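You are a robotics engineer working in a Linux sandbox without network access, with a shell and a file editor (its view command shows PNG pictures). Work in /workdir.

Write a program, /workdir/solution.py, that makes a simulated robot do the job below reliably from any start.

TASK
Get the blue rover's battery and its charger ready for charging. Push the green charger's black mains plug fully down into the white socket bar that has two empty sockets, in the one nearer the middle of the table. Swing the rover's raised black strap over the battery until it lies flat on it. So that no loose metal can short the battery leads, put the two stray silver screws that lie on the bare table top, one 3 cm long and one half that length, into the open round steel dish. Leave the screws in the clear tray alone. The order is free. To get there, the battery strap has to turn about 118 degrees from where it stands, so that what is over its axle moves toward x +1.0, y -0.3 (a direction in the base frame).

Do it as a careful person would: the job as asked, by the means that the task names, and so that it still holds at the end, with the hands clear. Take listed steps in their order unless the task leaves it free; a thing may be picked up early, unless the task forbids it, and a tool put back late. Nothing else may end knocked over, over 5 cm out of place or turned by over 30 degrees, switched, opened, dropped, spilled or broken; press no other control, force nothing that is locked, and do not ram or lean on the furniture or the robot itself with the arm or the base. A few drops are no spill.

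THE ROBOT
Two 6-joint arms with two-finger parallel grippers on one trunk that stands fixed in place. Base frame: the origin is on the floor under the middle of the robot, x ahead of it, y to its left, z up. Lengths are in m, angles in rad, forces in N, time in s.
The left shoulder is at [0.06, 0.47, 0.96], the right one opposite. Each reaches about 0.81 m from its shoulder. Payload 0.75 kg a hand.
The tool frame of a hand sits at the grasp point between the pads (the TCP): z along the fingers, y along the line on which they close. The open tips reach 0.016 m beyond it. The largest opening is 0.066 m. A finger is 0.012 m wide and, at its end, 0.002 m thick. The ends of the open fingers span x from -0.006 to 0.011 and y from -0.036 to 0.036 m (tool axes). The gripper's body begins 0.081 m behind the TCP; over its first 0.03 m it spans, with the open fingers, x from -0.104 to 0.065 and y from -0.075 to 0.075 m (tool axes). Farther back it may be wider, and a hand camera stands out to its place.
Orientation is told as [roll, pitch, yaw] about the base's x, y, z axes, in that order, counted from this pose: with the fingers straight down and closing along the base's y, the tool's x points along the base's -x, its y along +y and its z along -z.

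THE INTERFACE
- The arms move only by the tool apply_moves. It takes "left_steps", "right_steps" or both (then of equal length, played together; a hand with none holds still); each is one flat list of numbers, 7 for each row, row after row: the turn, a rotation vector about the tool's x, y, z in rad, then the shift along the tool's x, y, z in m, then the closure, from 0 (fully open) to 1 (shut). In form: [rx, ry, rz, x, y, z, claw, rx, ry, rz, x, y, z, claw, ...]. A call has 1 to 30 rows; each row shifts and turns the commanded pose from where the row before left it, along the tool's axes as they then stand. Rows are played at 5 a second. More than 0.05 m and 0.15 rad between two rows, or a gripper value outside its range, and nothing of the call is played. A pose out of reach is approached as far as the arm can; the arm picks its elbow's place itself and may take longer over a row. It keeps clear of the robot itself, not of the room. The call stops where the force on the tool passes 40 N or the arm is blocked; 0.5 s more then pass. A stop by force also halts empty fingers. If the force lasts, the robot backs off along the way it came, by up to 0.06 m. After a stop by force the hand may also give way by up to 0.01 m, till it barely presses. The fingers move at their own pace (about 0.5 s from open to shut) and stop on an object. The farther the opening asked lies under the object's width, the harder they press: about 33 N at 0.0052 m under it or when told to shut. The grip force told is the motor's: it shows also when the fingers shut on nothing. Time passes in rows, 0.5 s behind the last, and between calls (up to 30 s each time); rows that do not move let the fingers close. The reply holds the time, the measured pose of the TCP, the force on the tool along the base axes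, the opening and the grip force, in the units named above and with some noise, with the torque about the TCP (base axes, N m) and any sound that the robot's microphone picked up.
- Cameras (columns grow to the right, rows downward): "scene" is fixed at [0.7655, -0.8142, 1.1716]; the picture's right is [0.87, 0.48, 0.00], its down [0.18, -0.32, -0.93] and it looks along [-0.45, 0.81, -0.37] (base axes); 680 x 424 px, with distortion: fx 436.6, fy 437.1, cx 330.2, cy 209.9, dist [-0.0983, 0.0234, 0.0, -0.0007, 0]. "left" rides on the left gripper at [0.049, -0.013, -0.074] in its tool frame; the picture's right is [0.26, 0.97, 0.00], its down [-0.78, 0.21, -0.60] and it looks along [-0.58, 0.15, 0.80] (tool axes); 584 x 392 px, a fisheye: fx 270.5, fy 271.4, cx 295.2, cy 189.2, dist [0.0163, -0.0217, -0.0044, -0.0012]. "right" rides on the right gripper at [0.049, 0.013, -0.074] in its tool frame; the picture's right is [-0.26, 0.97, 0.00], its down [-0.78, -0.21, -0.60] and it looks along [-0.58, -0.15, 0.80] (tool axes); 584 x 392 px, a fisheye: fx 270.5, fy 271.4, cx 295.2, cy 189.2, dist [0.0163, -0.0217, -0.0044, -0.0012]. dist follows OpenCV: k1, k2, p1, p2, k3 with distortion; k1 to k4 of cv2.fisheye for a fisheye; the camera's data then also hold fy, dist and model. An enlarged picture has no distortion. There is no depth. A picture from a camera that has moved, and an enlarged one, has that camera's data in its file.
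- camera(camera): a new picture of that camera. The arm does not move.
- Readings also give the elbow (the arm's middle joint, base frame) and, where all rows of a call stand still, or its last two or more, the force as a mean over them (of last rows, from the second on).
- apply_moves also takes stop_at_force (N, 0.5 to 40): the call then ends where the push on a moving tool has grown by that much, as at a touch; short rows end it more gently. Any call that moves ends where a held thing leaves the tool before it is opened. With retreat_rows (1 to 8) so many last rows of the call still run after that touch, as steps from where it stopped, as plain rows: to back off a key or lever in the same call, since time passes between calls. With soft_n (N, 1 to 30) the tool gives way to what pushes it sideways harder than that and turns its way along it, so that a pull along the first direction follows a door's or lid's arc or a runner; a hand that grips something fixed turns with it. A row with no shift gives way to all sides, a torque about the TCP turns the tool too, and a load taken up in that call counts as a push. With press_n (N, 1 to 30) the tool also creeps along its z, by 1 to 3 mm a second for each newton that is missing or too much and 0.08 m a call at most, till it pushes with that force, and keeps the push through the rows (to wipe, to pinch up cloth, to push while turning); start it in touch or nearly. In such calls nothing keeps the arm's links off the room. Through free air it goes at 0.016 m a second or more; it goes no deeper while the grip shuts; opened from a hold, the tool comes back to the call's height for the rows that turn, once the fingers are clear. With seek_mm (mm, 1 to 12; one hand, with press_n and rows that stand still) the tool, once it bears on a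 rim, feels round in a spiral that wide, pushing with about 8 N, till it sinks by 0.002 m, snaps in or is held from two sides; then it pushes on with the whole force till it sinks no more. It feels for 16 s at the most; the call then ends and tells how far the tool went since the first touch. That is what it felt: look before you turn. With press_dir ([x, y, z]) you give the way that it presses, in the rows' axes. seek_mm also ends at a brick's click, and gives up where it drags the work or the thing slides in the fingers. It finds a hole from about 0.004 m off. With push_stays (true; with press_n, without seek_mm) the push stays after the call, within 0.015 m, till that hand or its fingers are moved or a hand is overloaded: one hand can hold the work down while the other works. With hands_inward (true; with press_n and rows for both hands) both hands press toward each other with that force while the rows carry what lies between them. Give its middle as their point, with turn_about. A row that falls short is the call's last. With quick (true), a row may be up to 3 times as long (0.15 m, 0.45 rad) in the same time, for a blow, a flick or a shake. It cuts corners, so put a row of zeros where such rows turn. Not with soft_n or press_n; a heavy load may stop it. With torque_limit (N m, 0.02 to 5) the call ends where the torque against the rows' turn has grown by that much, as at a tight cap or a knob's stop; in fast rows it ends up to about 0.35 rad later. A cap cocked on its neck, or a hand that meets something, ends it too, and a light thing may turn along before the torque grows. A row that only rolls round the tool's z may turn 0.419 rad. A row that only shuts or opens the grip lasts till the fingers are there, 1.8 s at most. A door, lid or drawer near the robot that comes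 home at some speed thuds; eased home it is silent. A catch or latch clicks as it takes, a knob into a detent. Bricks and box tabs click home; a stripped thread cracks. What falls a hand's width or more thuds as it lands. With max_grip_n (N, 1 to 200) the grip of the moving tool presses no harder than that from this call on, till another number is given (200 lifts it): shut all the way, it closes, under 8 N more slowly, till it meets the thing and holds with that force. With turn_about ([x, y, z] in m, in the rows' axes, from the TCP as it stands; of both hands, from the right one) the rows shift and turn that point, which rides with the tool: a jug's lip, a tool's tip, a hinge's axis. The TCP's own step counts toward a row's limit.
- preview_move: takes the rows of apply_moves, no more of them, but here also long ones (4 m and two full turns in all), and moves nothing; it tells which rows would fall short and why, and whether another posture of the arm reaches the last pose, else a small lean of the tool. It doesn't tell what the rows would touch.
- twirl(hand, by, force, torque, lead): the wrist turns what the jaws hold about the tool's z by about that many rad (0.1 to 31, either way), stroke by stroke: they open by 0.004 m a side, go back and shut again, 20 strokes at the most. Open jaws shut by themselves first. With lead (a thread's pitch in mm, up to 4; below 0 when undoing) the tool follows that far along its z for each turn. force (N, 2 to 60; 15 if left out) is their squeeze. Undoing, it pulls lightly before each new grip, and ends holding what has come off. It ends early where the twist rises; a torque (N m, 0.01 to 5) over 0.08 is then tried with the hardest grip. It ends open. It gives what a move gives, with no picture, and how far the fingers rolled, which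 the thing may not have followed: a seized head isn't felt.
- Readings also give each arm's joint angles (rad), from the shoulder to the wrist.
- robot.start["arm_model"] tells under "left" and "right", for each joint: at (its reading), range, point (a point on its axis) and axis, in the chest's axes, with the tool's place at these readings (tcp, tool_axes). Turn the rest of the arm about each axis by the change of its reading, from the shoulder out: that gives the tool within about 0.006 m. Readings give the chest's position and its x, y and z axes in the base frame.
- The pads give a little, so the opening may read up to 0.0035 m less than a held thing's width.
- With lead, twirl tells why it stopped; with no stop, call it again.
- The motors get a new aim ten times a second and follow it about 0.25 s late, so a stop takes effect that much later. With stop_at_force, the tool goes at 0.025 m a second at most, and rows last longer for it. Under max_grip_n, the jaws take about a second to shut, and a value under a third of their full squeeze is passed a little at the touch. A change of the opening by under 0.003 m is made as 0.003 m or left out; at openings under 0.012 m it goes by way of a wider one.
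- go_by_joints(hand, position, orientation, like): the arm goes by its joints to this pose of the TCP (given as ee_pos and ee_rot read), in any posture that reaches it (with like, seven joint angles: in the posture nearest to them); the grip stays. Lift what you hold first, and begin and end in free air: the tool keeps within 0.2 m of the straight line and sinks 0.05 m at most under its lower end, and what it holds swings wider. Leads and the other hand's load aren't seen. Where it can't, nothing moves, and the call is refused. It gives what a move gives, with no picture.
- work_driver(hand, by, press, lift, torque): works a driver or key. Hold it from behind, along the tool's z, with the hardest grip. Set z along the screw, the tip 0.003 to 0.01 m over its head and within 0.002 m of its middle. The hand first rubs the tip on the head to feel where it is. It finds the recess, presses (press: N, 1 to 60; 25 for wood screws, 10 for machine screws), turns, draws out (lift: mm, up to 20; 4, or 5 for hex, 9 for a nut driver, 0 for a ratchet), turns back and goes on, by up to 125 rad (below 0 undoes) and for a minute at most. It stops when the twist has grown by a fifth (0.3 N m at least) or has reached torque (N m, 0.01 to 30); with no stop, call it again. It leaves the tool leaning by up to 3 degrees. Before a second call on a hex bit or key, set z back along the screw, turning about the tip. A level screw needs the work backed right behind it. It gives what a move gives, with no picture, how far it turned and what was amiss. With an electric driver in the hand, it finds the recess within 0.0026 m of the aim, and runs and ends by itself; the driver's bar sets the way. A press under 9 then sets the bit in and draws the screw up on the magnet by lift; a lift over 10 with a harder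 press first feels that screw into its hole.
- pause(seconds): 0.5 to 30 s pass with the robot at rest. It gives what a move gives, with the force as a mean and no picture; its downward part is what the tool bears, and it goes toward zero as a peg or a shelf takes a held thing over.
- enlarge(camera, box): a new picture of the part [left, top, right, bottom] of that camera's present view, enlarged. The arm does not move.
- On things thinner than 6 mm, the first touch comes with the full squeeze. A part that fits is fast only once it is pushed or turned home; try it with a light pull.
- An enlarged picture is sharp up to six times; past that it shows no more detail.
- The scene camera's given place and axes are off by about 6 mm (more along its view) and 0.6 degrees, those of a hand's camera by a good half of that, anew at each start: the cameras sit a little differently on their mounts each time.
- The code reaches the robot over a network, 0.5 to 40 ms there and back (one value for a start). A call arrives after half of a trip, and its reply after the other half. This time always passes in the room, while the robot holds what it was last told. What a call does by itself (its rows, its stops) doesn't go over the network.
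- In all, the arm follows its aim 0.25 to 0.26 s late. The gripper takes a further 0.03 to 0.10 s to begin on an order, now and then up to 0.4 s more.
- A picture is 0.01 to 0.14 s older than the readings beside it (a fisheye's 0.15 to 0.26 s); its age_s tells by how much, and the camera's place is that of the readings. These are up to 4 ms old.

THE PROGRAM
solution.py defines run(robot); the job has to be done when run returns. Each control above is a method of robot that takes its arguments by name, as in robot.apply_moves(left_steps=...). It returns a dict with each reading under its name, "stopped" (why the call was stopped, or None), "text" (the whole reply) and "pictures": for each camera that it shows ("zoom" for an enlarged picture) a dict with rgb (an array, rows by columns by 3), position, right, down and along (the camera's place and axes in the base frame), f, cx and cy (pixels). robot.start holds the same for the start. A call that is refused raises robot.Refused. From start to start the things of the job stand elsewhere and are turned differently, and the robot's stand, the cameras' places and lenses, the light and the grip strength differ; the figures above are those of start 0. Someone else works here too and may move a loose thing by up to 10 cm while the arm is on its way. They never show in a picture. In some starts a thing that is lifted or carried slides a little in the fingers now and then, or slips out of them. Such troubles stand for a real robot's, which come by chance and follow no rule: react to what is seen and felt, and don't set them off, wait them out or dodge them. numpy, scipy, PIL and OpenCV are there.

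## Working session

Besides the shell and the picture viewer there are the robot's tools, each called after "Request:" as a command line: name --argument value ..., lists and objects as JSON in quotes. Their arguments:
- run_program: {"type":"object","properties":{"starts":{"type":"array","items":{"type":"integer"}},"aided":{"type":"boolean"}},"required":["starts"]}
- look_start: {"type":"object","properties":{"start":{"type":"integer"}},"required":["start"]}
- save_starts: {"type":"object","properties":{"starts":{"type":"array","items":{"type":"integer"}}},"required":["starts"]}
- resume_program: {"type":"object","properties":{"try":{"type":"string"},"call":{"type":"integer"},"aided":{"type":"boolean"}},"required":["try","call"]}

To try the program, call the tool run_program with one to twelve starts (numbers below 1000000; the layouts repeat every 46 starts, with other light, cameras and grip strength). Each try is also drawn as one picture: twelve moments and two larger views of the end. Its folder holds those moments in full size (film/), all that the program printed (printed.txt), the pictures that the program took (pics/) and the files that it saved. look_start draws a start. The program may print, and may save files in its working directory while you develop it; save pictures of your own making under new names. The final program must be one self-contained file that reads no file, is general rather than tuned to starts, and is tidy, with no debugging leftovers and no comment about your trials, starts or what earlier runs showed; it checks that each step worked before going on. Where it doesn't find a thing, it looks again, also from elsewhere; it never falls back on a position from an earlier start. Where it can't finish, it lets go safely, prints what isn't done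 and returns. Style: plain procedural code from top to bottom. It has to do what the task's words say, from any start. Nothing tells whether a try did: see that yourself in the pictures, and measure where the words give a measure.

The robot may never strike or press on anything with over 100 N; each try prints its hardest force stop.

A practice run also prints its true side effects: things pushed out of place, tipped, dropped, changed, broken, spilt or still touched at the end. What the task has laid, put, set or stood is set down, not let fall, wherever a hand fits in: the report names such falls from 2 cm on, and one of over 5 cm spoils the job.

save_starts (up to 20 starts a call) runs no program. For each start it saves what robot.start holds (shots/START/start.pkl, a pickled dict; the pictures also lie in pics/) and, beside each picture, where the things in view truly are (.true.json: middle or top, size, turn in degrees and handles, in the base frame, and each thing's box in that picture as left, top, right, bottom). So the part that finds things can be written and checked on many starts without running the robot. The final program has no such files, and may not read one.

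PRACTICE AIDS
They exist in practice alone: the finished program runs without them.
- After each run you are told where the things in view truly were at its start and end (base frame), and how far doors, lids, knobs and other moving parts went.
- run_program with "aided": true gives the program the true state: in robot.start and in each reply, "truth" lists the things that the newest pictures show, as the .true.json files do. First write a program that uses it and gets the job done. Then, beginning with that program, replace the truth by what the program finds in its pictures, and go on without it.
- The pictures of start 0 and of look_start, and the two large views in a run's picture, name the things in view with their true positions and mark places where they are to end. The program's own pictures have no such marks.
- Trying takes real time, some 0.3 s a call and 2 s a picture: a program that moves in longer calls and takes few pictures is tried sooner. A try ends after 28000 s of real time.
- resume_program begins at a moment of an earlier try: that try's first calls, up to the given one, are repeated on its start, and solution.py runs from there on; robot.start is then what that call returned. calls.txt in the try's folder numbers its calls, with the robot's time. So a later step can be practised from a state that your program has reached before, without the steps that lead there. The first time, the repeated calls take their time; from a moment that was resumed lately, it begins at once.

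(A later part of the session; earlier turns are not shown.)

Request:
run_program --starts '[30,31,32,33,34]'

```text
start 30: the program ran to its end; ended at 626 s after 414 calls; force stops 1, the hardest at 42 N; side effects: none; picture: runs/025_start30/film.png
truly, at the start (base frame, m): battery charger plug middle [0.469, -0.31, 0.761], turned 90.0 degrees; socket middle [0.352, -0.36, 0.768], turned 90.0 degrees; battery strap middle [0.472, 0.209, 0.88], turned to 120.0 degrees (shut -3.0, open 170.0); long screw middle [0.514, -0.149, 0.742], turned -83.0 degrees; steel parts dish middle [0.56, -0.265, 0.752], turned -88.0 degrees; short screw middle [0.511, -0.349, 0.742], turned 165.0 degrees; balance wire middle [0.45, 0.071, 0.798]; balance wire middle [0.453, 0.069, 0.799]; balance wire middle [0.456, 0.068, 0.798]; balance wire middle [0.458, 0.068, 0.798]; slotted wall panel middle [0.407, 0.283, 0.849], turned 75.0 degrees; drive wheel middle [0.393, 0.208, 0.778], turned to 0.0 degrees (shut 0.0, open 360.0); battery power lead middle [0.484, 0.042, 0.799]; balance board middle [0.34, 0.005, 0.744], turned 90.0 degrees; charge current dial middle [0.408, -0.171, 0.793], turned to 0.0 degrees (shut 0.0, open 180.0); battery charger cord middle [0.468, -0.286, 0.752]
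truly, at the end (base frame, m): battery charger plug middle [0.352, -0.36, 0.782], turned 90.0 degrees; socket middle [0.352, -0.36, 0.768], turned 90.0 degrees; battery strap middle [0.519, 0.195, 0.852], turned to -0.4 degrees (shut -3.0, open 170.0); long screw middle [0.555, -0.276, 0.749], turned -158.0 degrees; steel parts dish middle [0.564, -0.275, 0.752], turned -86.0 degrees; short screw middle [0.561, -0.266, 0.749], turned -155.0 degrees; slotted wall panel middle [0.408, 0.281, 0.849], turned 76.0 degrees; battery charger cord middle [0.407, -0.307, 0.771]; organiser lid middle [0.525, 0.573, 0.818], turned to 91.0 degrees (shut 0.0, open 92.0); motor nut middle [0.427, 0.212, 0.827], turned 76.0 degrees; motor nut middle [0.452, 0.207, 0.827], turned 76.0 degrees; motor nut middle [0.419, 0.184, 0.827], turned 76.0 degrees; rover battery middle [0.518, 0.216, 0.839], turned 76.0 degrees; rover chassis middle [0.56, 0.346, 0.805], turned 76.0 degrees; terminal block middle [0.442, 0.634, 0.75], turned 45.0 degrees; drive wheel middle [0.395, 0.205, 0.778], turned to 0.0 degrees (shut 0.0, open 360.0)
truly, parts that move: battery strap turns from -3 (shut) to 170 (open) degrees: 120 at the start, -0.4 to 120 on the way, -0.4 at the end; drive wheel turns from 0 (shut) to 360 (open) degrees: 0 at the start, 0 to 0 on the way, 0 at the end; charge current dial turns from 0 (shut) to 180 (open) degrees: 0 at the start, 0 to 0 on the way, 0 at the end; start button slides from 0 (shut) to 2 (open) mm: -0 at the start, -0 to -0 on the way, -0 at the end; organiser lid turns from 0 (shut) to 92 (open) degrees: 91 at the start, 91 to 91 on the way, 91 at the end; charger mode switch slides from 0 (shut) to 10 (open) mm: 0 at the start, 0 to 0 on the way, 0 at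 the end; main switch slides from 0 (shut) to 10 (open) mm: 0 at the start, 0 to 0 on the way, 0 at the end; kitchen scale tare button slides from 0 (shut) to 2 (open) mm: -0 at the start, -0 to -0 on the way, -0 at the end

start 31: the program ran to its end; ended at 422 s after 272 calls; force stops 0; side effects: none; picture: runs/025_start31/film.png
truly, at the start (base frame, m): battery charger plug middle [0.497, -0.195, 0.761], turned 53.0 degrees; socket middle [0.352, -0.36, 0.768], turned 90.0 degrees; battery strap middle [0.472, 0.209, 0.88], turned to 120.0 degrees (shut -3.0, open 170.0); long screw middle [0.52, -0.299, 0.742], turned -95.0 degrees; steel parts dish middle [0.601, -0.28, 0.752], turned 172.0 degrees; charge current dial middle [0.408, -0.171, 0.793], turned to 0.0 degrees (shut 0.0, open 180.0); charger mode switch middle [0.407, -0.13, 0.789], slid to 0.0 (shut 0.0, open 0.01); start button middle [0.407, -0.088, 0.788], slid to -0.0 (shut 0.0, open 0.002); battery charger middle [0.385, -0.135, 0.762], turned 90.0 degrees; motor nut middle [0.417, 0.186, 0.827], turned 75.0 degrees; motor nut middle [0.441, 0.178, 0.827], turned 75.0 degrees; battery charger cord middle [0.486, -0.247, 0.756]; motor nut middle [0.426, 0.215, 0.827], turned 75.0 degrees; balance wire middle [0.45, 0.071, 0.798]; balance wire middle [0.453, 0.069, 0.799]; balance wire middle [0.456, 0.068, 0.798]
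truly, at the end (base frame, m): battery charger plug middle [0.352, -0.36, 0.782], turned 90.0 degrees; socket middle [0.352, -0.36, 0.768], turned 90.0 degrees; battery strap middle [0.519, 0.196, 0.852], turned to -0.4 degrees (shut -3.0, open 170.0); long screw middle [0.59, -0.277, 0.749], turned -160.0 degrees; steel parts dish middle [0.601, -0.28, 0.752], turned 172.0 degrees; short screw middle [0.603, -0.291, 0.749], turned -158.0 degrees; slotted wall panel middle [0.408, 0.282, 0.849], turned 76.0 degrees; organiser lid middle [0.525, 0.573, 0.818], turned to 91.0 degrees (shut 0.0, open 92.0); battery charger cord middle [0.406, -0.309, 0.758]; motor nut middle [0.427, 0.213, 0.827], turned 76.0 degrees; motor nut middle [0.418, 0.184, 0.827], turned 76.0 degrees; terminal block middle [0.442, 0.634, 0.75], turned 45.0 degrees; rover chassis middle [0.56, 0.347, 0.805], turned 76.0 degrees; rover battery middle [0.518, 0.216, 0.839], turned 76.0 degrees; controller module middle [0.594, 0.288, 0.849], turned 76.0 degrees; motor nut middle [0.443, 0.176, 0.827], turned 76.0 degrees
truly, parts that move: battery strap turns from -3 (shut) to 170 (open) degrees: 120 at the start, -0.4 to 120 on the way, -0.4 at the end; charge current dial turns from 0 (shut) to 180 (open) degrees: 0 at the start, 0 to 0 on the way, 0 at the end; charger mode switch slides from 0 (shut) to 10 (open) mm: 0 at the start, 0 to 0 on the way, 0 at the end; start button slides from 0 (shut) to 2 (open) mm: -0 at the start, -0 to -0 on the way, -0 at the end; drive wheel turns from 0 (shut) to 360 (open) degrees: 0 at the start, 0 to 0 on the way, 0 at the end; reverse switch slides from 0 (shut) to 3 (open) mm: 0 at the start, 0 to 0 on the way, 0 at the end; organiser lid turns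 from 0 (shut) to 92 (open) degrees: 91 at the start, 91 to 91 on the way, 91 at the end; drive wheel turns from 0 (shut) to 360 (open) degrees: 0 at the start, 0 to 0 on the way, 0 at the end

start 32: the program ran to its end; ended at 426 s after 276 calls; force stops 0; side effects: none; picture: runs/025_start32/film.png
truly, at the start (base frame, m): battery charger plug middle [0.476, -0.166, 0.761], turned 85.0 degrees; socket middle [0.352, -0.31, 0.768], turned 90.0 degrees; battery strap middle [0.472, 0.259, 0.88], turned to 120.0 degrees (shut -3.0, open 170.0); long screw middle [0.583, -0.151, 0.742], turned 46.0 degrees; steel parts dish middle [0.513, -0.285, 0.752], turned -15.0 degrees; short screw middle [0.416, -0.387, 0.742], turned 79.0 degrees; motor nut middle [0.416, 0.236, 0.827], turned 75.0 degrees; balance wire middle [0.45, 0.121, 0.798]; balance wire middle [0.453, 0.119, 0.799]; motor nut middle [0.441, 0.228, 0.827], turned 75.0 degrees; balance wire middle [0.456, 0.118, 0.798]; balance wire middle [0.458, 0.118, 0.798]; battery power lead middle [0.484, 0.092, 0.799]; battery return lead middle [0.495, 0.09, 0.796]; balance board middle [0.34, 0.055, 0.744], turned 90.0 degrees; start button middle [0.407, -0.038, 0.788], slid to -0.0 (shut 0.0, open 0.002)
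truly, at the end (base frame, m): battery charger plug middle [0.352, -0.31, 0.781], turned 90.0 degrees; socket middle [0.352, -0.31, 0.768], turned 90.0 degrees; battery strap middle [0.519, 0.246, 0.852], turned to -0.4 degrees (shut -3.0, open 170.0); long screw middle [0.52, -0.291, 0.749], turned 20.0 degrees; steel parts dish middle [0.513, -0.285, 0.752], turned -15.0 degrees; short screw middle [0.516, -0.274, 0.749], turned 125.0 degrees; slotted wall panel middle [0.408, 0.332, 0.849], turned 76.0 degrees; motor nut middle [0.427, 0.263, 0.827], turned 76.0 degrees; motor nut middle [0.418, 0.234, 0.827], turned 76.0 degrees; motor nut middle [0.443, 0.226, 0.827], turned 76.0 degrees; rover battery middle [0.518, 0.267, 0.839], turned 76.0 degrees; drive wheel middle [0.394, 0.256, 0.778], turned to 0.0 degrees (shut 0.0, open 360.0); rover chassis middle [0.559, 0.397, 0.805], turned 76.0 degrees; controller module middle [0.594, 0.338, 0.849], turned 76.0 degrees; battery charger cord middle [0.407, -0.259, 0.758]; organiser lid middle [0.525, 0.623, 0.818], turned to 91.0 degrees (shut 0.0, open 92.0)
truly, parts that move: battery strap turns from -3 (shut) to 170 (open) degrees: 120 at the start, -0.4 to 120 on the way, -0.4 at the end; start button slides from 0 (shut) to 2 (open) mm: -0 at the start, -0 to -0 on the way, -0 at the end; drive wheel turns from 0 (shut) to 360 (open) degrees: 0 at the start, 0 to 0 on the way, 0 at the end; organiser lid turns from 0 (shut) to 92 (open) degrees: 91 at the start, 91 to 91 on the way, 91 at the end; drive wheel turns from 0 (shut) to 360 (open) degrees: 0 at the start, 0 to 0 on the way, 0 at the end; drive wheel turns from 0 (shut) to 360 (open) degrees: 0 at the start, 0 to 0 on the way, 0 at the end; drive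 wheel turns from 0 (shut) to 360 (open) degrees: 0 at the start, 0 to 0 on the way, 0 at the end; drive wheel turns from 0 (shut) to 360 (open) degrees: 0 at the start, 0 to 0 on the way, 0 at the end

start 33: the program ran to its end; ended at 467 s after 294 calls; force stops 0; side effects: none; picture: runs/025_start33/film.png
truly, at the start (base frame, m): battery charger plug middle [0.546, -0.258, 0.761], turned -130.0 degrees; socket middle [0.352, -0.26, 0.768], turned 90.0 degrees; battery strap middle [0.472, 0.309, 0.88], turned to 120.0 degrees (shut -3.0, open 170.0); long screw middle [0.585, -0.039, 0.742], turned 2.0 degrees; steel parts dish middle [0.588, -0.171, 0.752], turned -4.0 degrees; short screw middle [0.44, -0.32, 0.742], turned 133.0 degrees; start button middle [0.407, 0.012, 0.788], slid to -0.0 (shut 0.0, open 0.002); balance wire middle [0.45, 0.171, 0.798]; balance wire middle [0.453, 0.169, 0.799]; charger mode switch middle [0.407, -0.03, 0.789], slid to 0.0 (shut 0.0, open 0.01); balance board middle [0.34, 0.105, 0.744], turned 90.0 degrees; balance wire middle [0.456, 0.168, 0.798]; balance board lead middle [0.344, 0.061, 0.746]; balance wire middle [0.458, 0.168, 0.798]; battery power lead middle [0.484, 0.142, 0.799]; charge current dial middle [0.408, -0.071, 0.793], turned to 0.0 degrees (shut 0.0, open 180.0)
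truly, at the end (base frame, m): battery charger plug middle [0.352, -0.26, 0.781], turned 90.0 degrees; socket middle [0.352, -0.26, 0.768], turned 90.0 degrees; battery strap middle [0.519, 0.296, 0.852], turned to -0.4 degrees (shut -3.0, open 170.0); long screw middle [0.586, -0.164, 0.749], turned 29.0 degrees; steel parts dish middle [0.588, -0.171, 0.752], turned -4.0 degrees; short screw middle [0.591, -0.181, 0.749], turned -160.0 degrees; slotted wall panel middle [0.408, 0.382, 0.849], turned 76.0 degrees; motor nut middle [0.427, 0.313, 0.827], turned 76.0 degrees; motor nut middle [0.418, 0.285, 0.827], turned 76.0 degrees; rover battery middle [0.518, 0.317, 0.839], turned 76.0 degrees; rover chassis middle [0.56, 0.447, 0.805], turned 76.0 degrees; controller module middle [0.594, 0.388, 0.849], turned 76.0 degrees; timber stand middle [0.524, 0.331, 0.776], turned 76.0 degrees; organiser lid middle [0.525, 0.673, 0.818], turned to 91.0 degrees (shut 0.0, open 92.0); battery charger cord middle [0.416, -0.207, 0.76]; kitchen scale middle [0.57, -0.405, 0.749], turned 90.0 degrees
truly, parts that move: battery strap turns from -3 (shut) to 170 (open) degrees: 120 at the start, -0.4 to 120 on the way, -0.4 at the end; start button slides from 0 (shut) to 2 (open) mm: -0 at the start, -0 to -0 on the way, -0 at the end; charger mode switch slides from 0 (shut) to 10 (open) mm: 0 at the start, 0 to 0 on the way, 0 at the end; charge current dial turns from 0 (shut) to 180 (open) degrees: 0 at the start, 0 to 0 on the way, 0 at the end; drive wheel turns from 0 (shut) to 360 (open) degrees: 0 at the start, 0 to 0 on the way, 0 at the end; organiser lid turns from 0 (shut) to 92 (open) degrees: 91 at the start, 91 to 91 on the way, 91 at the end; test button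 slides from 0 (shut) to 1 (open) mm: -0 at the start, -0 to -0 on the way, -0 at the end; main switch slides from 0 (shut) to 10 (open) mm: 0 at the start, 0 to 0 on the way, 0 at the end

start 34: the program ran to its end; ended at 448 s after 280 calls; force stops 0; side effects: none; picture: runs/025_start34/film.png
truly, at the start (base frame, m): battery charger plug middle [0.487, -0.212, 0.761], turned -75.0 degrees; socket middle [0.352, -0.31, 0.768], turned 90.0 degrees; battery strap middle [0.472, 0.259, 0.88], turned to 120.0 degrees (shut -3.0, open 170.0); long screw middle [0.597, -0.081, 0.742], turned 11.0 degrees; steel parts dish middle [0.589, -0.241, 0.752], turned 0.0 degrees; short screw middle [0.523, -0.256, 0.742], turned -38.0 degrees; charge current dial middle [0.408, -0.121, 0.793], turned to 0.0 degrees (shut 0.0, open 180.0); charger mode switch middle [0.407, -0.08, 0.789], slid to 0.0 (shut 0.0, open 0.01); balance wire middle [0.45, 0.121, 0.798]; start button middle [0.407, -0.038, 0.788], slid to -0.0 (shut 0.0, open 0.002); balance wire middle [0.453, 0.119, 0.799]; balance wire middle [0.456, 0.118, 0.798]; balance wire middle [0.458, 0.118, 0.798]; battery charger middle [0.385, -0.085, 0.762], turned 90.0 degrees; balance board middle [0.34, 0.055, 0.744], turned 90.0 degrees; balance board lead middle [0.344, 0.011, 0.746]
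truly, at the end (base frame, m): battery charger plug middle [0.352, -0.31, 0.781], turned 90.0 degrees; socket middle [0.352, -0.31, 0.768], turned 90.0 degrees; battery strap middle [0.519, 0.246, 0.852], turned to -0.4 degrees (shut -3.0, open 170.0); long screw middle [0.589, -0.232, 0.749], turned 23.0 degrees; steel parts dish middle [0.589, -0.241, 0.752], turned 0.0 degrees; short screw middle [0.591, -0.25, 0.749], turned 21.0 degrees; slotted wall panel middle [0.408, 0.331, 0.849], turned 76.0 degrees; motor nut middle [0.427, 0.263, 0.827], turned 76.0 degrees; motor nut middle [0.452, 0.257, 0.827], turned 76.0 degrees; motor nut middle [0.418, 0.234, 0.827], turned 76.0 degrees; motor nut middle [0.443, 0.226, 0.827], turned 76.0 degrees; drive wheel middle [0.394, 0.255, 0.778], turned to 0.0 degrees (shut 0.0, open 360.0); rover battery middle [0.518, 0.266, 0.839], turned 76.0 degrees; rover chassis middle [0.56, 0.397, 0.805], turned 76.0 degrees; organiser lid middle [0.525, 0.623, 0.818], turned to 91.0 degrees (shut 0.0, open 92.0); controller module middle [0.595, 0.338, 0.849], turned 76.0 degrees
truly, parts that move: battery strap turns from -3 (shut) to 170 (open) degrees: 120 at the start, -0.4 to 120 on the way, -0.4 at the end; charge current dial turns from 0 (shut) to 180 (open) degrees: 0 at the start, 0 to 0 on the way, 0 at the end; charger mode switch slides from 0 (shut) to 10 (open) mm: 0 at the start, 0 to 0 on the way, 0 at the end; start button slides from 0 (shut) to 2 (open) mm: -0 at the start, -0 to -0 on the way, -0 at the end; drive wheel turns from 0 (shut) to 360 (open) degrees: 0 at the start, 0 to 0 on the way, 0 at the end; organiser lid turns from 0 (shut) to 92 (open) degrees: 91 at the start, 91 to 91 on the way,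 91 at the end; main switch slides from 0 (shut) to 10 (open) mm: 0 at the start, 0 to 0 on the way, 0 at the end; kitchen scale tare button slides from 0 (shut) to 2 (open) mm: -0 at the start, -0 to -0 on the way, -0 at the end
```

```bash
cd /workdir && md5sum solution.py dev/clean_v1.py && wc -l solution.py && ls runs | tail -8 && ls runs/025_start30 && grep -n -i -E "stop|force" runs/025_start30/calls.txt | head -40
```

```text
670f6a8c02667b859c8e8b0d082e3d6b  solution.py
670f6a8c02667b859c8e8b0d082e3d6b  dev/clean_v1.py
1374 solution.py
024_start26
024_start27
024_start29
025_start30
025_start31
025_start32
025_start33
025_start34
calls.txt
film
film.png
pics
printed.txt
solution.py
```

Request:
run_program --starts '[35,36,37,38,39]'

```text
start 35: the program ran to its end; ended at 435 s after 280 calls; force stops 0; side effects: none; picture: runs/026_start35/film.png
truly, at the start (base frame, m): battery charger plug middle [0.505, -0.156, 0.761], turned 5.0 degrees; socket middle [0.352, -0.26, 0.768], turned 90.0 degrees; battery strap middle [0.472, 0.309, 0.88], turned to 120.0 degrees (shut -3.0, open 170.0); long screw middle [0.527, -0.04, 0.742], turned 29.0 degrees; steel parts dish middle [0.603, -0.211, 0.752], turned -97.0 degrees; motor nut middle [0.417, 0.286, 0.827], turned 75.0 degrees; balance wire middle [0.45, 0.171, 0.798]; balance wire middle [0.453, 0.169, 0.799]; balance wire middle [0.456, 0.168, 0.798]; balance wire middle [0.458, 0.168, 0.798]; battery power lead middle [0.484, 0.142, 0.799]; motor nut middle [0.45, 0.309, 0.827], turned 75.0 degrees; start button middle [0.407, 0.012, 0.788], slid to -0.0 (shut 0.0, open 0.002); battery return lead middle [0.495, 0.14, 0.796]; charge current dial middle [0.408, -0.071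, 0.793], turned to 0.0 degrees (shut 0.0, open 180.0); balance board middle [0.34, 0.105, 0.744], turned 90.0 degrees
truly, at the end (base frame, m): battery charger plug middle [0.352, -0.26, 0.781], turned 90.0 degrees; socket middle [0.352, -0.26, 0.768], turned 90.0 degrees; battery strap middle [0.519, 0.296, 0.852], turned to -0.4 degrees (shut -3.0, open 170.0); long screw middle [0.603, -0.203, 0.749], turned 25.0 degrees; steel parts dish middle [0.603, -0.211, 0.752], turned -97.0 degrees; short screw middle [0.603, -0.22, 0.749], turned 27.0 degrees; slotted wall panel middle [0.408, 0.382, 0.849], turned 76.0 degrees; motor nut middle [0.427, 0.313, 0.827], turned 76.0 degrees; motor nut middle [0.418, 0.285, 0.827], turned 76.0 degrees; rover battery middle [0.518, 0.317, 0.839], turned 76.0 degrees; drive wheel middle [0.394, 0.306, 0.778], turned to 0.0 degrees (shut 0.0, open 360.0); rover chassis middle [0.56, 0.447, 0.805], turned 76.0 degrees; controller module middle [0.594, 0.388, 0.849], turned 76.0 degrees; timber stand middle [0.524, 0.331, 0.776], turned 76.0 degrees; organiser lid middle [0.525, 0.673, 0.818], turned to 91.0 degrees (shut 0.0, open 92.0); battery charger cord middle [0.41, -0.209, 0.759]
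truly, parts that move: battery strap turns from -3 (shut) to 170 (open) degrees: 120 at the start, -0.4 to 120 on the way, -0.4 at the end; start button slides from 0 (shut) to 2 (open) mm: -0 at the start, -0 to -0 on the way, -0 at the end; charge current dial turns from 0 (shut) to 180 (open) degrees: 0 at the start, 0 to 0 on the way, 0 at the end; charger mode switch slides from 0 (shut) to 10 (open) mm: 0 at the start, 0 to 0 on the way, 0 at the end; drive wheel turns from 0 (shut) to 360 (open) degrees: 0 at the start, 0 to 0 on the way, 0 at the end; organiser lid turns from 0 (shut) to 92 (open) degrees: 91 at the start, 91 to 91 on the way, 91 at the end; drive wheel turns from 0 (shut) to 360 (open) degrees: 0 at the start, 0 to 0 on the way, 0 at the end; drive wheel turns from 0 (shut) to 360 (open) degrees: 0 at the start, 0 to 0 on the way, 0 at the end

start 36: the program ran to its end; ended at 440 s after 277 calls; force stops 0; side effects: none; picture: runs/026_start36/film.png
truly, at the start (base frame, m): battery charger plug middle [0.497, -0.197, 0.761], turned 84.0 degrees; socket middle [0.352, -0.31, 0.768], turned 90.0 degrees; battery strap middle [0.472, 0.259, 0.88], turned to 120.0 degrees (shut -3.0, open 170.0); long screw middle [0.554, -0.15, 0.742], turned 127.0 degrees; steel parts dish middle [0.568, -0.286, 0.752], turned -1.0 degrees; charge current dial middle [0.408, -0.121, 0.793], turned to 0.0 degrees (shut 0.0, open 180.0); charger mode switch middle [0.407, -0.08, 0.789], slid to 0.0 (shut 0.0, open 0.01); start button middle [0.407, -0.038, 0.788], slid to -0.0 (shut 0.0, open 0.002); balance wire middle [0.45, 0.121, 0.798]; balance wire middle [0.453, 0.119, 0.799]; balance wire middle [0.456, 0.118, 0.798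]; balance wire middle [0.458, 0.118, 0.798]; balance board middle [0.34, 0.055, 0.744], turned 90.0 degrees; battery charger middle [0.385, -0.085, 0.762], turned 90.0 degrees; motor nut middle [0.417, 0.236, 0.827], turned 75.0 degrees; balance board lead middle [0.344, 0.011, 0.746]
truly, at the end (base frame, m): battery charger plug middle [0.352, -0.31, 0.782], turned 90.0 degrees; socket middle [0.352, -0.31, 0.768], turned 90.0 degrees; battery strap middle [0.519, 0.246, 0.852], turned to -0.4 degrees (shut -3.0, open 170.0); long screw middle [0.564, -0.308, 0.749], turned -174.0 degrees; steel parts dish middle [0.568, -0.286, 0.752], turned -1.0 degrees; short screw middle [0.563, -0.28, 0.749], turned -160.0 degrees; slotted wall panel middle [0.407, 0.332, 0.849], turned 76.0 degrees; motor nut middle [0.427, 0.263, 0.827], turned 76.0 degrees; motor nut middle [0.418, 0.235, 0.827], turned 76.0 degrees; rover battery middle [0.517, 0.267, 0.839], turned 76.0 degrees; motor nut middle [0.443, 0.227, 0.827], turned 76.0 degrees; rover chassis middle [0.56, 0.397, 0.805], turned 76.0 degrees; organiser lid middle [0.525, 0.623, 0.818], turned to 91.0 degrees (shut 0.0, open 92.0); controller module middle [0.594, 0.338, 0.849], turned 76.0 degrees; battery charger cord middle [0.407, -0.258, 0.772]; timber stand middle [0.524, 0.281, 0.776], turned 76.0 degrees
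truly, parts that move: battery strap turns from -3 (shut) to 170 (open) degrees: 120 at the start, -0.4 to 120 on the way, -0.4 at the end; charge current dial turns from 0 (shut) to 180 (open) degrees: 0 at the start, 0 to 0 on the way, 0 at the end; charger mode switch slides from 0 (shut) to 10 (open) mm: 0 at the start, 0 to 0 on the way, 0 at the end; start button slides from 0 (shut) to 2 (open) mm: -0 at the start, -0 to -0 on the way, -0 at the end; drive wheel turns from 0 (shut) to 360 (open) degrees: 0 at the start, 0 to 0 on the way, 0 at the end; organiser lid turns from 0 (shut) to 92 (open) degrees: 91 at the start, 91 to 91 on the way, 91 at the end; main switch slides from 0 (shut) to 10 (open) mm: 0 at the start, 0 to 0 on the way, 0 at the end; kitchen scale tare button slides from 0 (shut) to 2 (open) mm: -0 at the start, -0 to -0 on the way, -0 at the end

start 37: the program ran to its end; ended at 954 s after 592 calls; force stops 0; side effects: none; picture: runs/026_start37/film.png
truly, at the start (base frame, m): battery charger plug middle [0.555, -0.385, 0.761], turned -107.0 degrees; socket middle [0.352, -0.36, 0.768], turned 90.0 degrees; battery strap middle [0.472, 0.209, 0.88], turned to 120.0 degrees (shut -3.0, open 170.0); long screw middle [0.551, -0.168, 0.742], turned -97.0 degrees; steel parts dish middle [0.588, -0.284, 0.752], turned 51.0 degrees; short screw middle [0.436, -0.51, 0.742], turned -175.0 degrees; motor nut middle [0.417, 0.186, 0.827], turned 75.0 degrees; motor nut middle [0.441, 0.178, 0.827], turned 75.0 degrees; balance wire middle [0.45, 0.071, 0.798]; balance wire middle [0.453, 0.069, 0.799]; balance wire middle [0.456, 0.068, 0.798]; balance wire middle [0.458, 0.068, 0.798]; balance board middle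 [0.34, 0.005, 0.744], turned 90.0 degrees; slotted wall panel middle [0.407, 0.283, 0.849], turned 75.0 degrees; battery power lead middle [0.484, 0.042, 0.799]; drive wheel middle [0.393, 0.208, 0.778], turned to 0.0 degrees (shut 0.0, open 360.0)
truly, at the end (base frame, m): battery charger plug middle [0.352, -0.36, 0.781], turned 90.0 degrees; socket middle [0.352, -0.36, 0.768], turned 90.0 degrees; battery strap middle [0.519, 0.196, 0.852], turned to -0.4 degrees (shut -3.0, open 170.0); long screw middle [0.575, -0.282, 0.749], turned -161.0 degrees; steel parts dish middle [0.588, -0.284, 0.752], turned 51.0 degrees; slotted wall panel middle [0.407, 0.282, 0.849], turned 76.0 degrees; organiser lid middle [0.525, 0.573, 0.818], turned to 91.0 degrees (shut 0.0, open 92.0); battery charger cord middle [0.419, -0.306, 0.759]; motor nut middle [0.427, 0.213, 0.827], turned 76.0 degrees; motor nut middle [0.451, 0.208, 0.827], turned 76.0 degrees; motor nut middle [0.418, 0.185, 0.827], turned 76.0 degrees; rover battery middle [0.517, 0.217, 0.839], turned 76.0 degrees; rover chassis middle [0.56, 0.347, 0.805], turned 76.0 degrees; controller module middle [0.594, 0.288, 0.849], turned 76.0 degrees; motor nut middle [0.443, 0.176, 0.827], turned 76.0 degrees; drive wheel middle [0.394, 0.206, 0.778], turned to 0.0 degrees (shut 0.0, open 360.0)
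truly, parts that move: battery strap turns from -3 (shut) to 170 (open) degrees: 120 at the start, -0.4 to 120 on the way, -0.4 at the end; drive wheel turns from 0 (shut) to 360 (open) degrees: 0 at the start, 0 to 0 on the way, 0 at the end; reverse switch slides from 0 (shut) to 3 (open) mm: 0 at the start, 0 to 0 on the way, 0 at the end; organiser lid turns from 0 (shut) to 92 (open) degrees: 91 at the start, 91 to 91 on the way, 91 at the end; drive wheel turns from 0 (shut) to 360 (open) degrees: 0 at the start, 0 to 0 on the way, 0 at the end; drive wheel turns from 0 (shut) to 360 (open) degrees: 0 at the start, 0 to 0 on the way, 0 at the end; charge current dial turns from 0 (shut) to 180 (open) degrees: 0 at the start, 0 to 0 on the way, 0 at the end; drive wheel turns from 0 (shut) to 360 (open) degrees: 0 at the start, 0 to 0 on the way, 0 at the end
Not done: putting the screws into the dish (the short screw did not show in the dish).

start 38: the program ran to its end; ended at 460 s after 304 calls; force stops 0; side effects: none; picture: runs/026_start38/film.png
truly, at the start (base frame, m): battery charger plug middle [0.493, -0.11, 0.761], turned 176.0 degrees; socket middle [0.352, -0.26, 0.768], turned 90.0 degrees; battery strap middle [0.472, 0.309, 0.88], turned to 120.0 degrees (shut -3.0, open 170.0); long screw middle [0.584, -0.095, 0.742], turned 88.0 degrees; steel parts dish middle [0.586, -0.224, 0.752], turned 127.0 degrees; charge current dial middle [0.408, -0.071, 0.793], turned to 0.0 degrees (shut 0.0, open 180.0); balance wire middle [0.45, 0.171, 0.798]; balance wire middle [0.453, 0.169, 0.799]; balance wire middle [0.456, 0.168, 0.798]; balance wire middle [0.458, 0.168, 0.798]; motor nut middle [0.441, 0.278, 0.827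], turned 75.0 degrees; charger mode switch middle [0.407, -0.03, 0.789], slid to 0.0 (shut 0.0, open 0.01); battery power lead middle [0.484, 0.142, 0.799]; start button middle [0.407, 0.012, 0.788], slid to -0.0 (shut 0.0, open 0.002); balance board middle [0.34, 0.105, 0.744], turned 90.0 degrees; battery return lead middle [0.495, 0.14, 0.796]
truly, at the end (base frame, m): battery charger plug middle [0.352, -0.26, 0.781], turned 90.0 degrees; socket middle [0.352, -0.26, 0.768], turned 90.0 degrees; battery strap middle [0.518, 0.296, 0.852], turned to -0.4 degrees (shut -3.0, open 170.0); long screw middle [0.594, -0.231, 0.749], turned 28.0 degrees; steel parts dish middle [0.586, -0.224, 0.752], turned 127.0 degrees; short screw middle [0.582, -0.218, 0.749], turned -156.0 degrees; slotted wall panel middle [0.407, 0.382, 0.849], turned 76.0 degrees; motor nut middle [0.426, 0.314, 0.827], turned 76.0 degrees; motor nut middle [0.418, 0.285, 0.827], turned 76.0 degrees; motor nut middle [0.442, 0.277, 0.827], turned 76.0 degrees; rover battery middle [0.517, 0.317, 0.839], turned 76.0 degrees; rover chassis middle [0.559, 0.447, 0.805], turned 76.0 degrees; controller module middle [0.594, 0.388, 0.849], turned 76.0 degrees; timber stand middle [0.523, 0.331, 0.776], turned 76.0 degrees; battery charger cord middle [0.407, -0.209, 0.758]; kitchen scale middle [0.57, -0.405, 0.749], turned 90.0 degrees
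truly, parts that move: battery strap turns from -3 (shut) to 170 (open) degrees: 120 at the start, -0.4 to 120 on the way, -0.4 at the end; charge current dial turns from 0 (shut) to 180 (open) degrees: 0 at the start, 0 to 0 on the way, 0 at the end; charger mode switch slides from 0 (shut) to 10 (open) mm: 0 at the start, 0 to 0 on the way, 0 at the end; start button slides from 0 (shut) to 2 (open) mm: -0 at the start, -0 to -0 on the way, -0 at the end; drive wheel turns from 0 (shut) to 360 (open) degrees: 0 at the start, 0 to 0 on the way, 0 at the end; organiser lid turns from 0 (shut) to 92 (open) degrees: 91 at the start, 91 to 91 on the way, 91 at the end; test button slides from 0 (shut) to 1 (open) mm: -0 at the start, -0 to -0 on the way, -0 at the end; main switch slides from 0 (shut) to 10 (open) mm: 0 at the start, 0 to 0 on the way, 0 at the end

start 39: the program ran to its end; ended at 1511 s after 1127 calls; force stops 17, the hardest at 48 N; side effects: none; picture: runs/026_start39/film.png
truly, at the start (base frame, m): battery charger plug middle [0.505, -0.269, 0.761], turned -68.0 degrees; socket middle [0.352, -0.31, 0.768], turned 90.0 degrees; battery strap middle [0.472, 0.259, 0.88], turned to 120.0 degrees (shut -3.0, open 170.0); long screw middle [0.574, -0.111, 0.742], turned -131.0 degrees; steel parts dish middle [0.59, -0.25, 0.752], turned 90.0 degrees; short screw middle [0.518, -0.348, 0.742], turned 36.0 degrees; balance wire middle [0.45, 0.121, 0.798]; balance wire middle [0.453, 0.119, 0.799]; balance wire middle [0.456, 0.118, 0.798]; balance wire middle [0.458, 0.118, 0.798]; battery power lead middle [0.484, 0.092, 0.799]; start button middle [0.407, -0.038, 0.788], slid to -0.0 (shut 0.0, open 0.002); battery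 return lead middle [0.495, 0.09, 0.796]; balance board middle [0.34, 0.055, 0.744], turned 90.0 degrees; balance board lead middle [0.344, 0.011, 0.746]; charger mode switch middle [0.407, -0.08, 0.789], slid to 0.0 (shut 0.0, open 0.01)
truly, at the end (base frame, m): battery charger plug middle [0.352, -0.31, 0.785], turned 90.0 degrees; socket middle [0.352, -0.31, 0.768], turned 90.0 degrees; battery strap middle [0.519, 0.246, 0.852], turned to -0.4 degrees (shut -3.0, open 170.0); long screw middle [0.583, -0.263, 0.749], turned -157.0 degrees; steel parts dish middle [0.59, -0.25, 0.752], turned 90.0 degrees; short screw middle [0.584, -0.242, 0.749], turned 31.0 degrees; slotted wall panel middle [0.408, 0.332, 0.849], turned 76.0 degrees; motor nut middle [0.427, 0.263, 0.827], turned 76.0 degrees; motor nut middle [0.452, 0.258, 0.827], turned 76.0 degrees; motor nut middle [0.418, 0.234, 0.827], turned 76.0 degrees; battery charger cord middle [0.391, -0.258, 0.779]; motor nut middle [0.443, 0.226, 0.827], turned 76.0 degrees; rover battery middle [0.518, 0.267, 0.839], turned 76.0 degrees; drive wheel middle [0.394, 0.256, 0.778], turned to 0.0 degrees (shut 0.0, open 360.0); rover chassis middle [0.56, 0.397, 0.805], turned 76.0 degrees; organiser lid middle [0.525, 0.623, 0.818], turned to 91.0 degrees (shut 0.0, open 92.0)
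truly, parts that move: battery strap turns from -3 (shut) to 170 (open) degrees: 120 at the start, -0.4 to 120 on the way, -0.4 at the end; start button slides from 0 (shut) to 2 (open) mm: -0 at the start, -0 to -0 on the way, -0 at the end; charger mode switch slides from 0 (shut) to 10 (open) mm: 0 at the start, 0 to 0 on the way, 0 at the end; drive wheel turns from 0 (shut) to 360 (open) degrees: 0 at the start, 0 to 0 on the way, 0 at the end; organiser lid turns from 0 (shut) to 92 (open) degrees: 91 at the start, 91 to 91 on the way, 91 at the end; test button slides from 0 (shut) to 1 (open) mm: -0 at the start, -0 to -0 on the way, -0 at the end; charge current dial turns from 0 (shut) to 180 (open) degrees: 0 at the start, 0 to 0 on the way, 0 at the end; main switch slides from 0 (shut) to 10 (open) mm: 0 at the start, 0 to 0 on the way, 0 at the end
```

View /workdir/runs/026_start37/film.png

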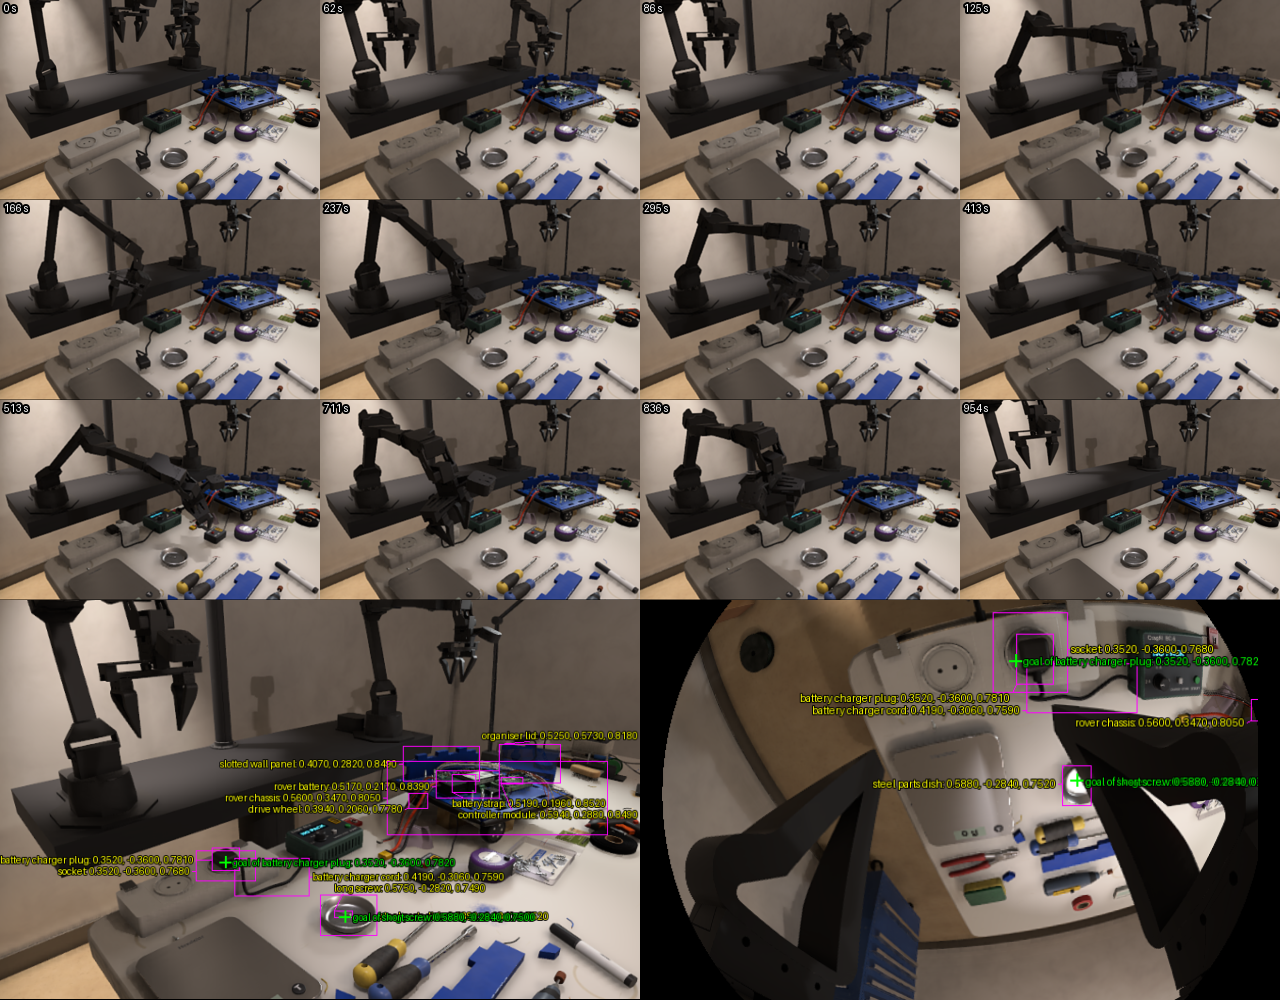

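```bash
cd /workdir && ls src dev && wc -l src/* && cat runs/026_start37/printed.txt runs/026_start39/printed.txt; ls runs/026_start37/pics | wc -l; head -5 runs/026_start37/calls.txt | cut -c1-300
```

```text
dev:
a.png
a0.png
a5.png
anchor.py
b.png
ba.py
ba0.txt
ba1.txt
ba2.txt
body.py
body_grasp.py
build.sh
c.png
clean_v1.py
env.py
fing.py
fing2.py
fitk.py
geo.py
grasps.py
lib0.py
lib1.py
m0.png
m12.png
m18.png
m24.png
m6.png
mkres.py
mont.py
show.sh
strip.py
summ.py
t1.py
t10.py
t11.py
t12.py
t13.py
t14.py
t15.py
t16.py
t17.py
t18.py
t19.py
t2.py
t20.py
t21.py
t22.py
t23.py
t3.py
t4.py
t5.py
t6.py
t7.py
t8.py
t9.py
tr.py
wrap.py

src:
a_core.py
b_calib.py
c_find.py
d_strap.py
e_plug.py
f_screw.py
z_main.py
z_res.py
z_test.py
z_tour.py
  385 src/a_core.py
  102 src/b_calib.py
  315 src/c_find.py
  133 src/d_strap.py
  223 src/e_plug.py
  219 src/f_screw.py
   32 src/z_main.py
  109 src/z_res.py
   15 src/z_test.py
   20 src/z_tour.py
 1553 total
Not done: putting the screws into the dish (the short screw did not show in the dish).
328
1 0.8 s go_by_joints
2 1.5 s apply_moves
3 3.6 s apply_moves
4 4.4 s go_by_joints
5 6.7 s apply_moves
```

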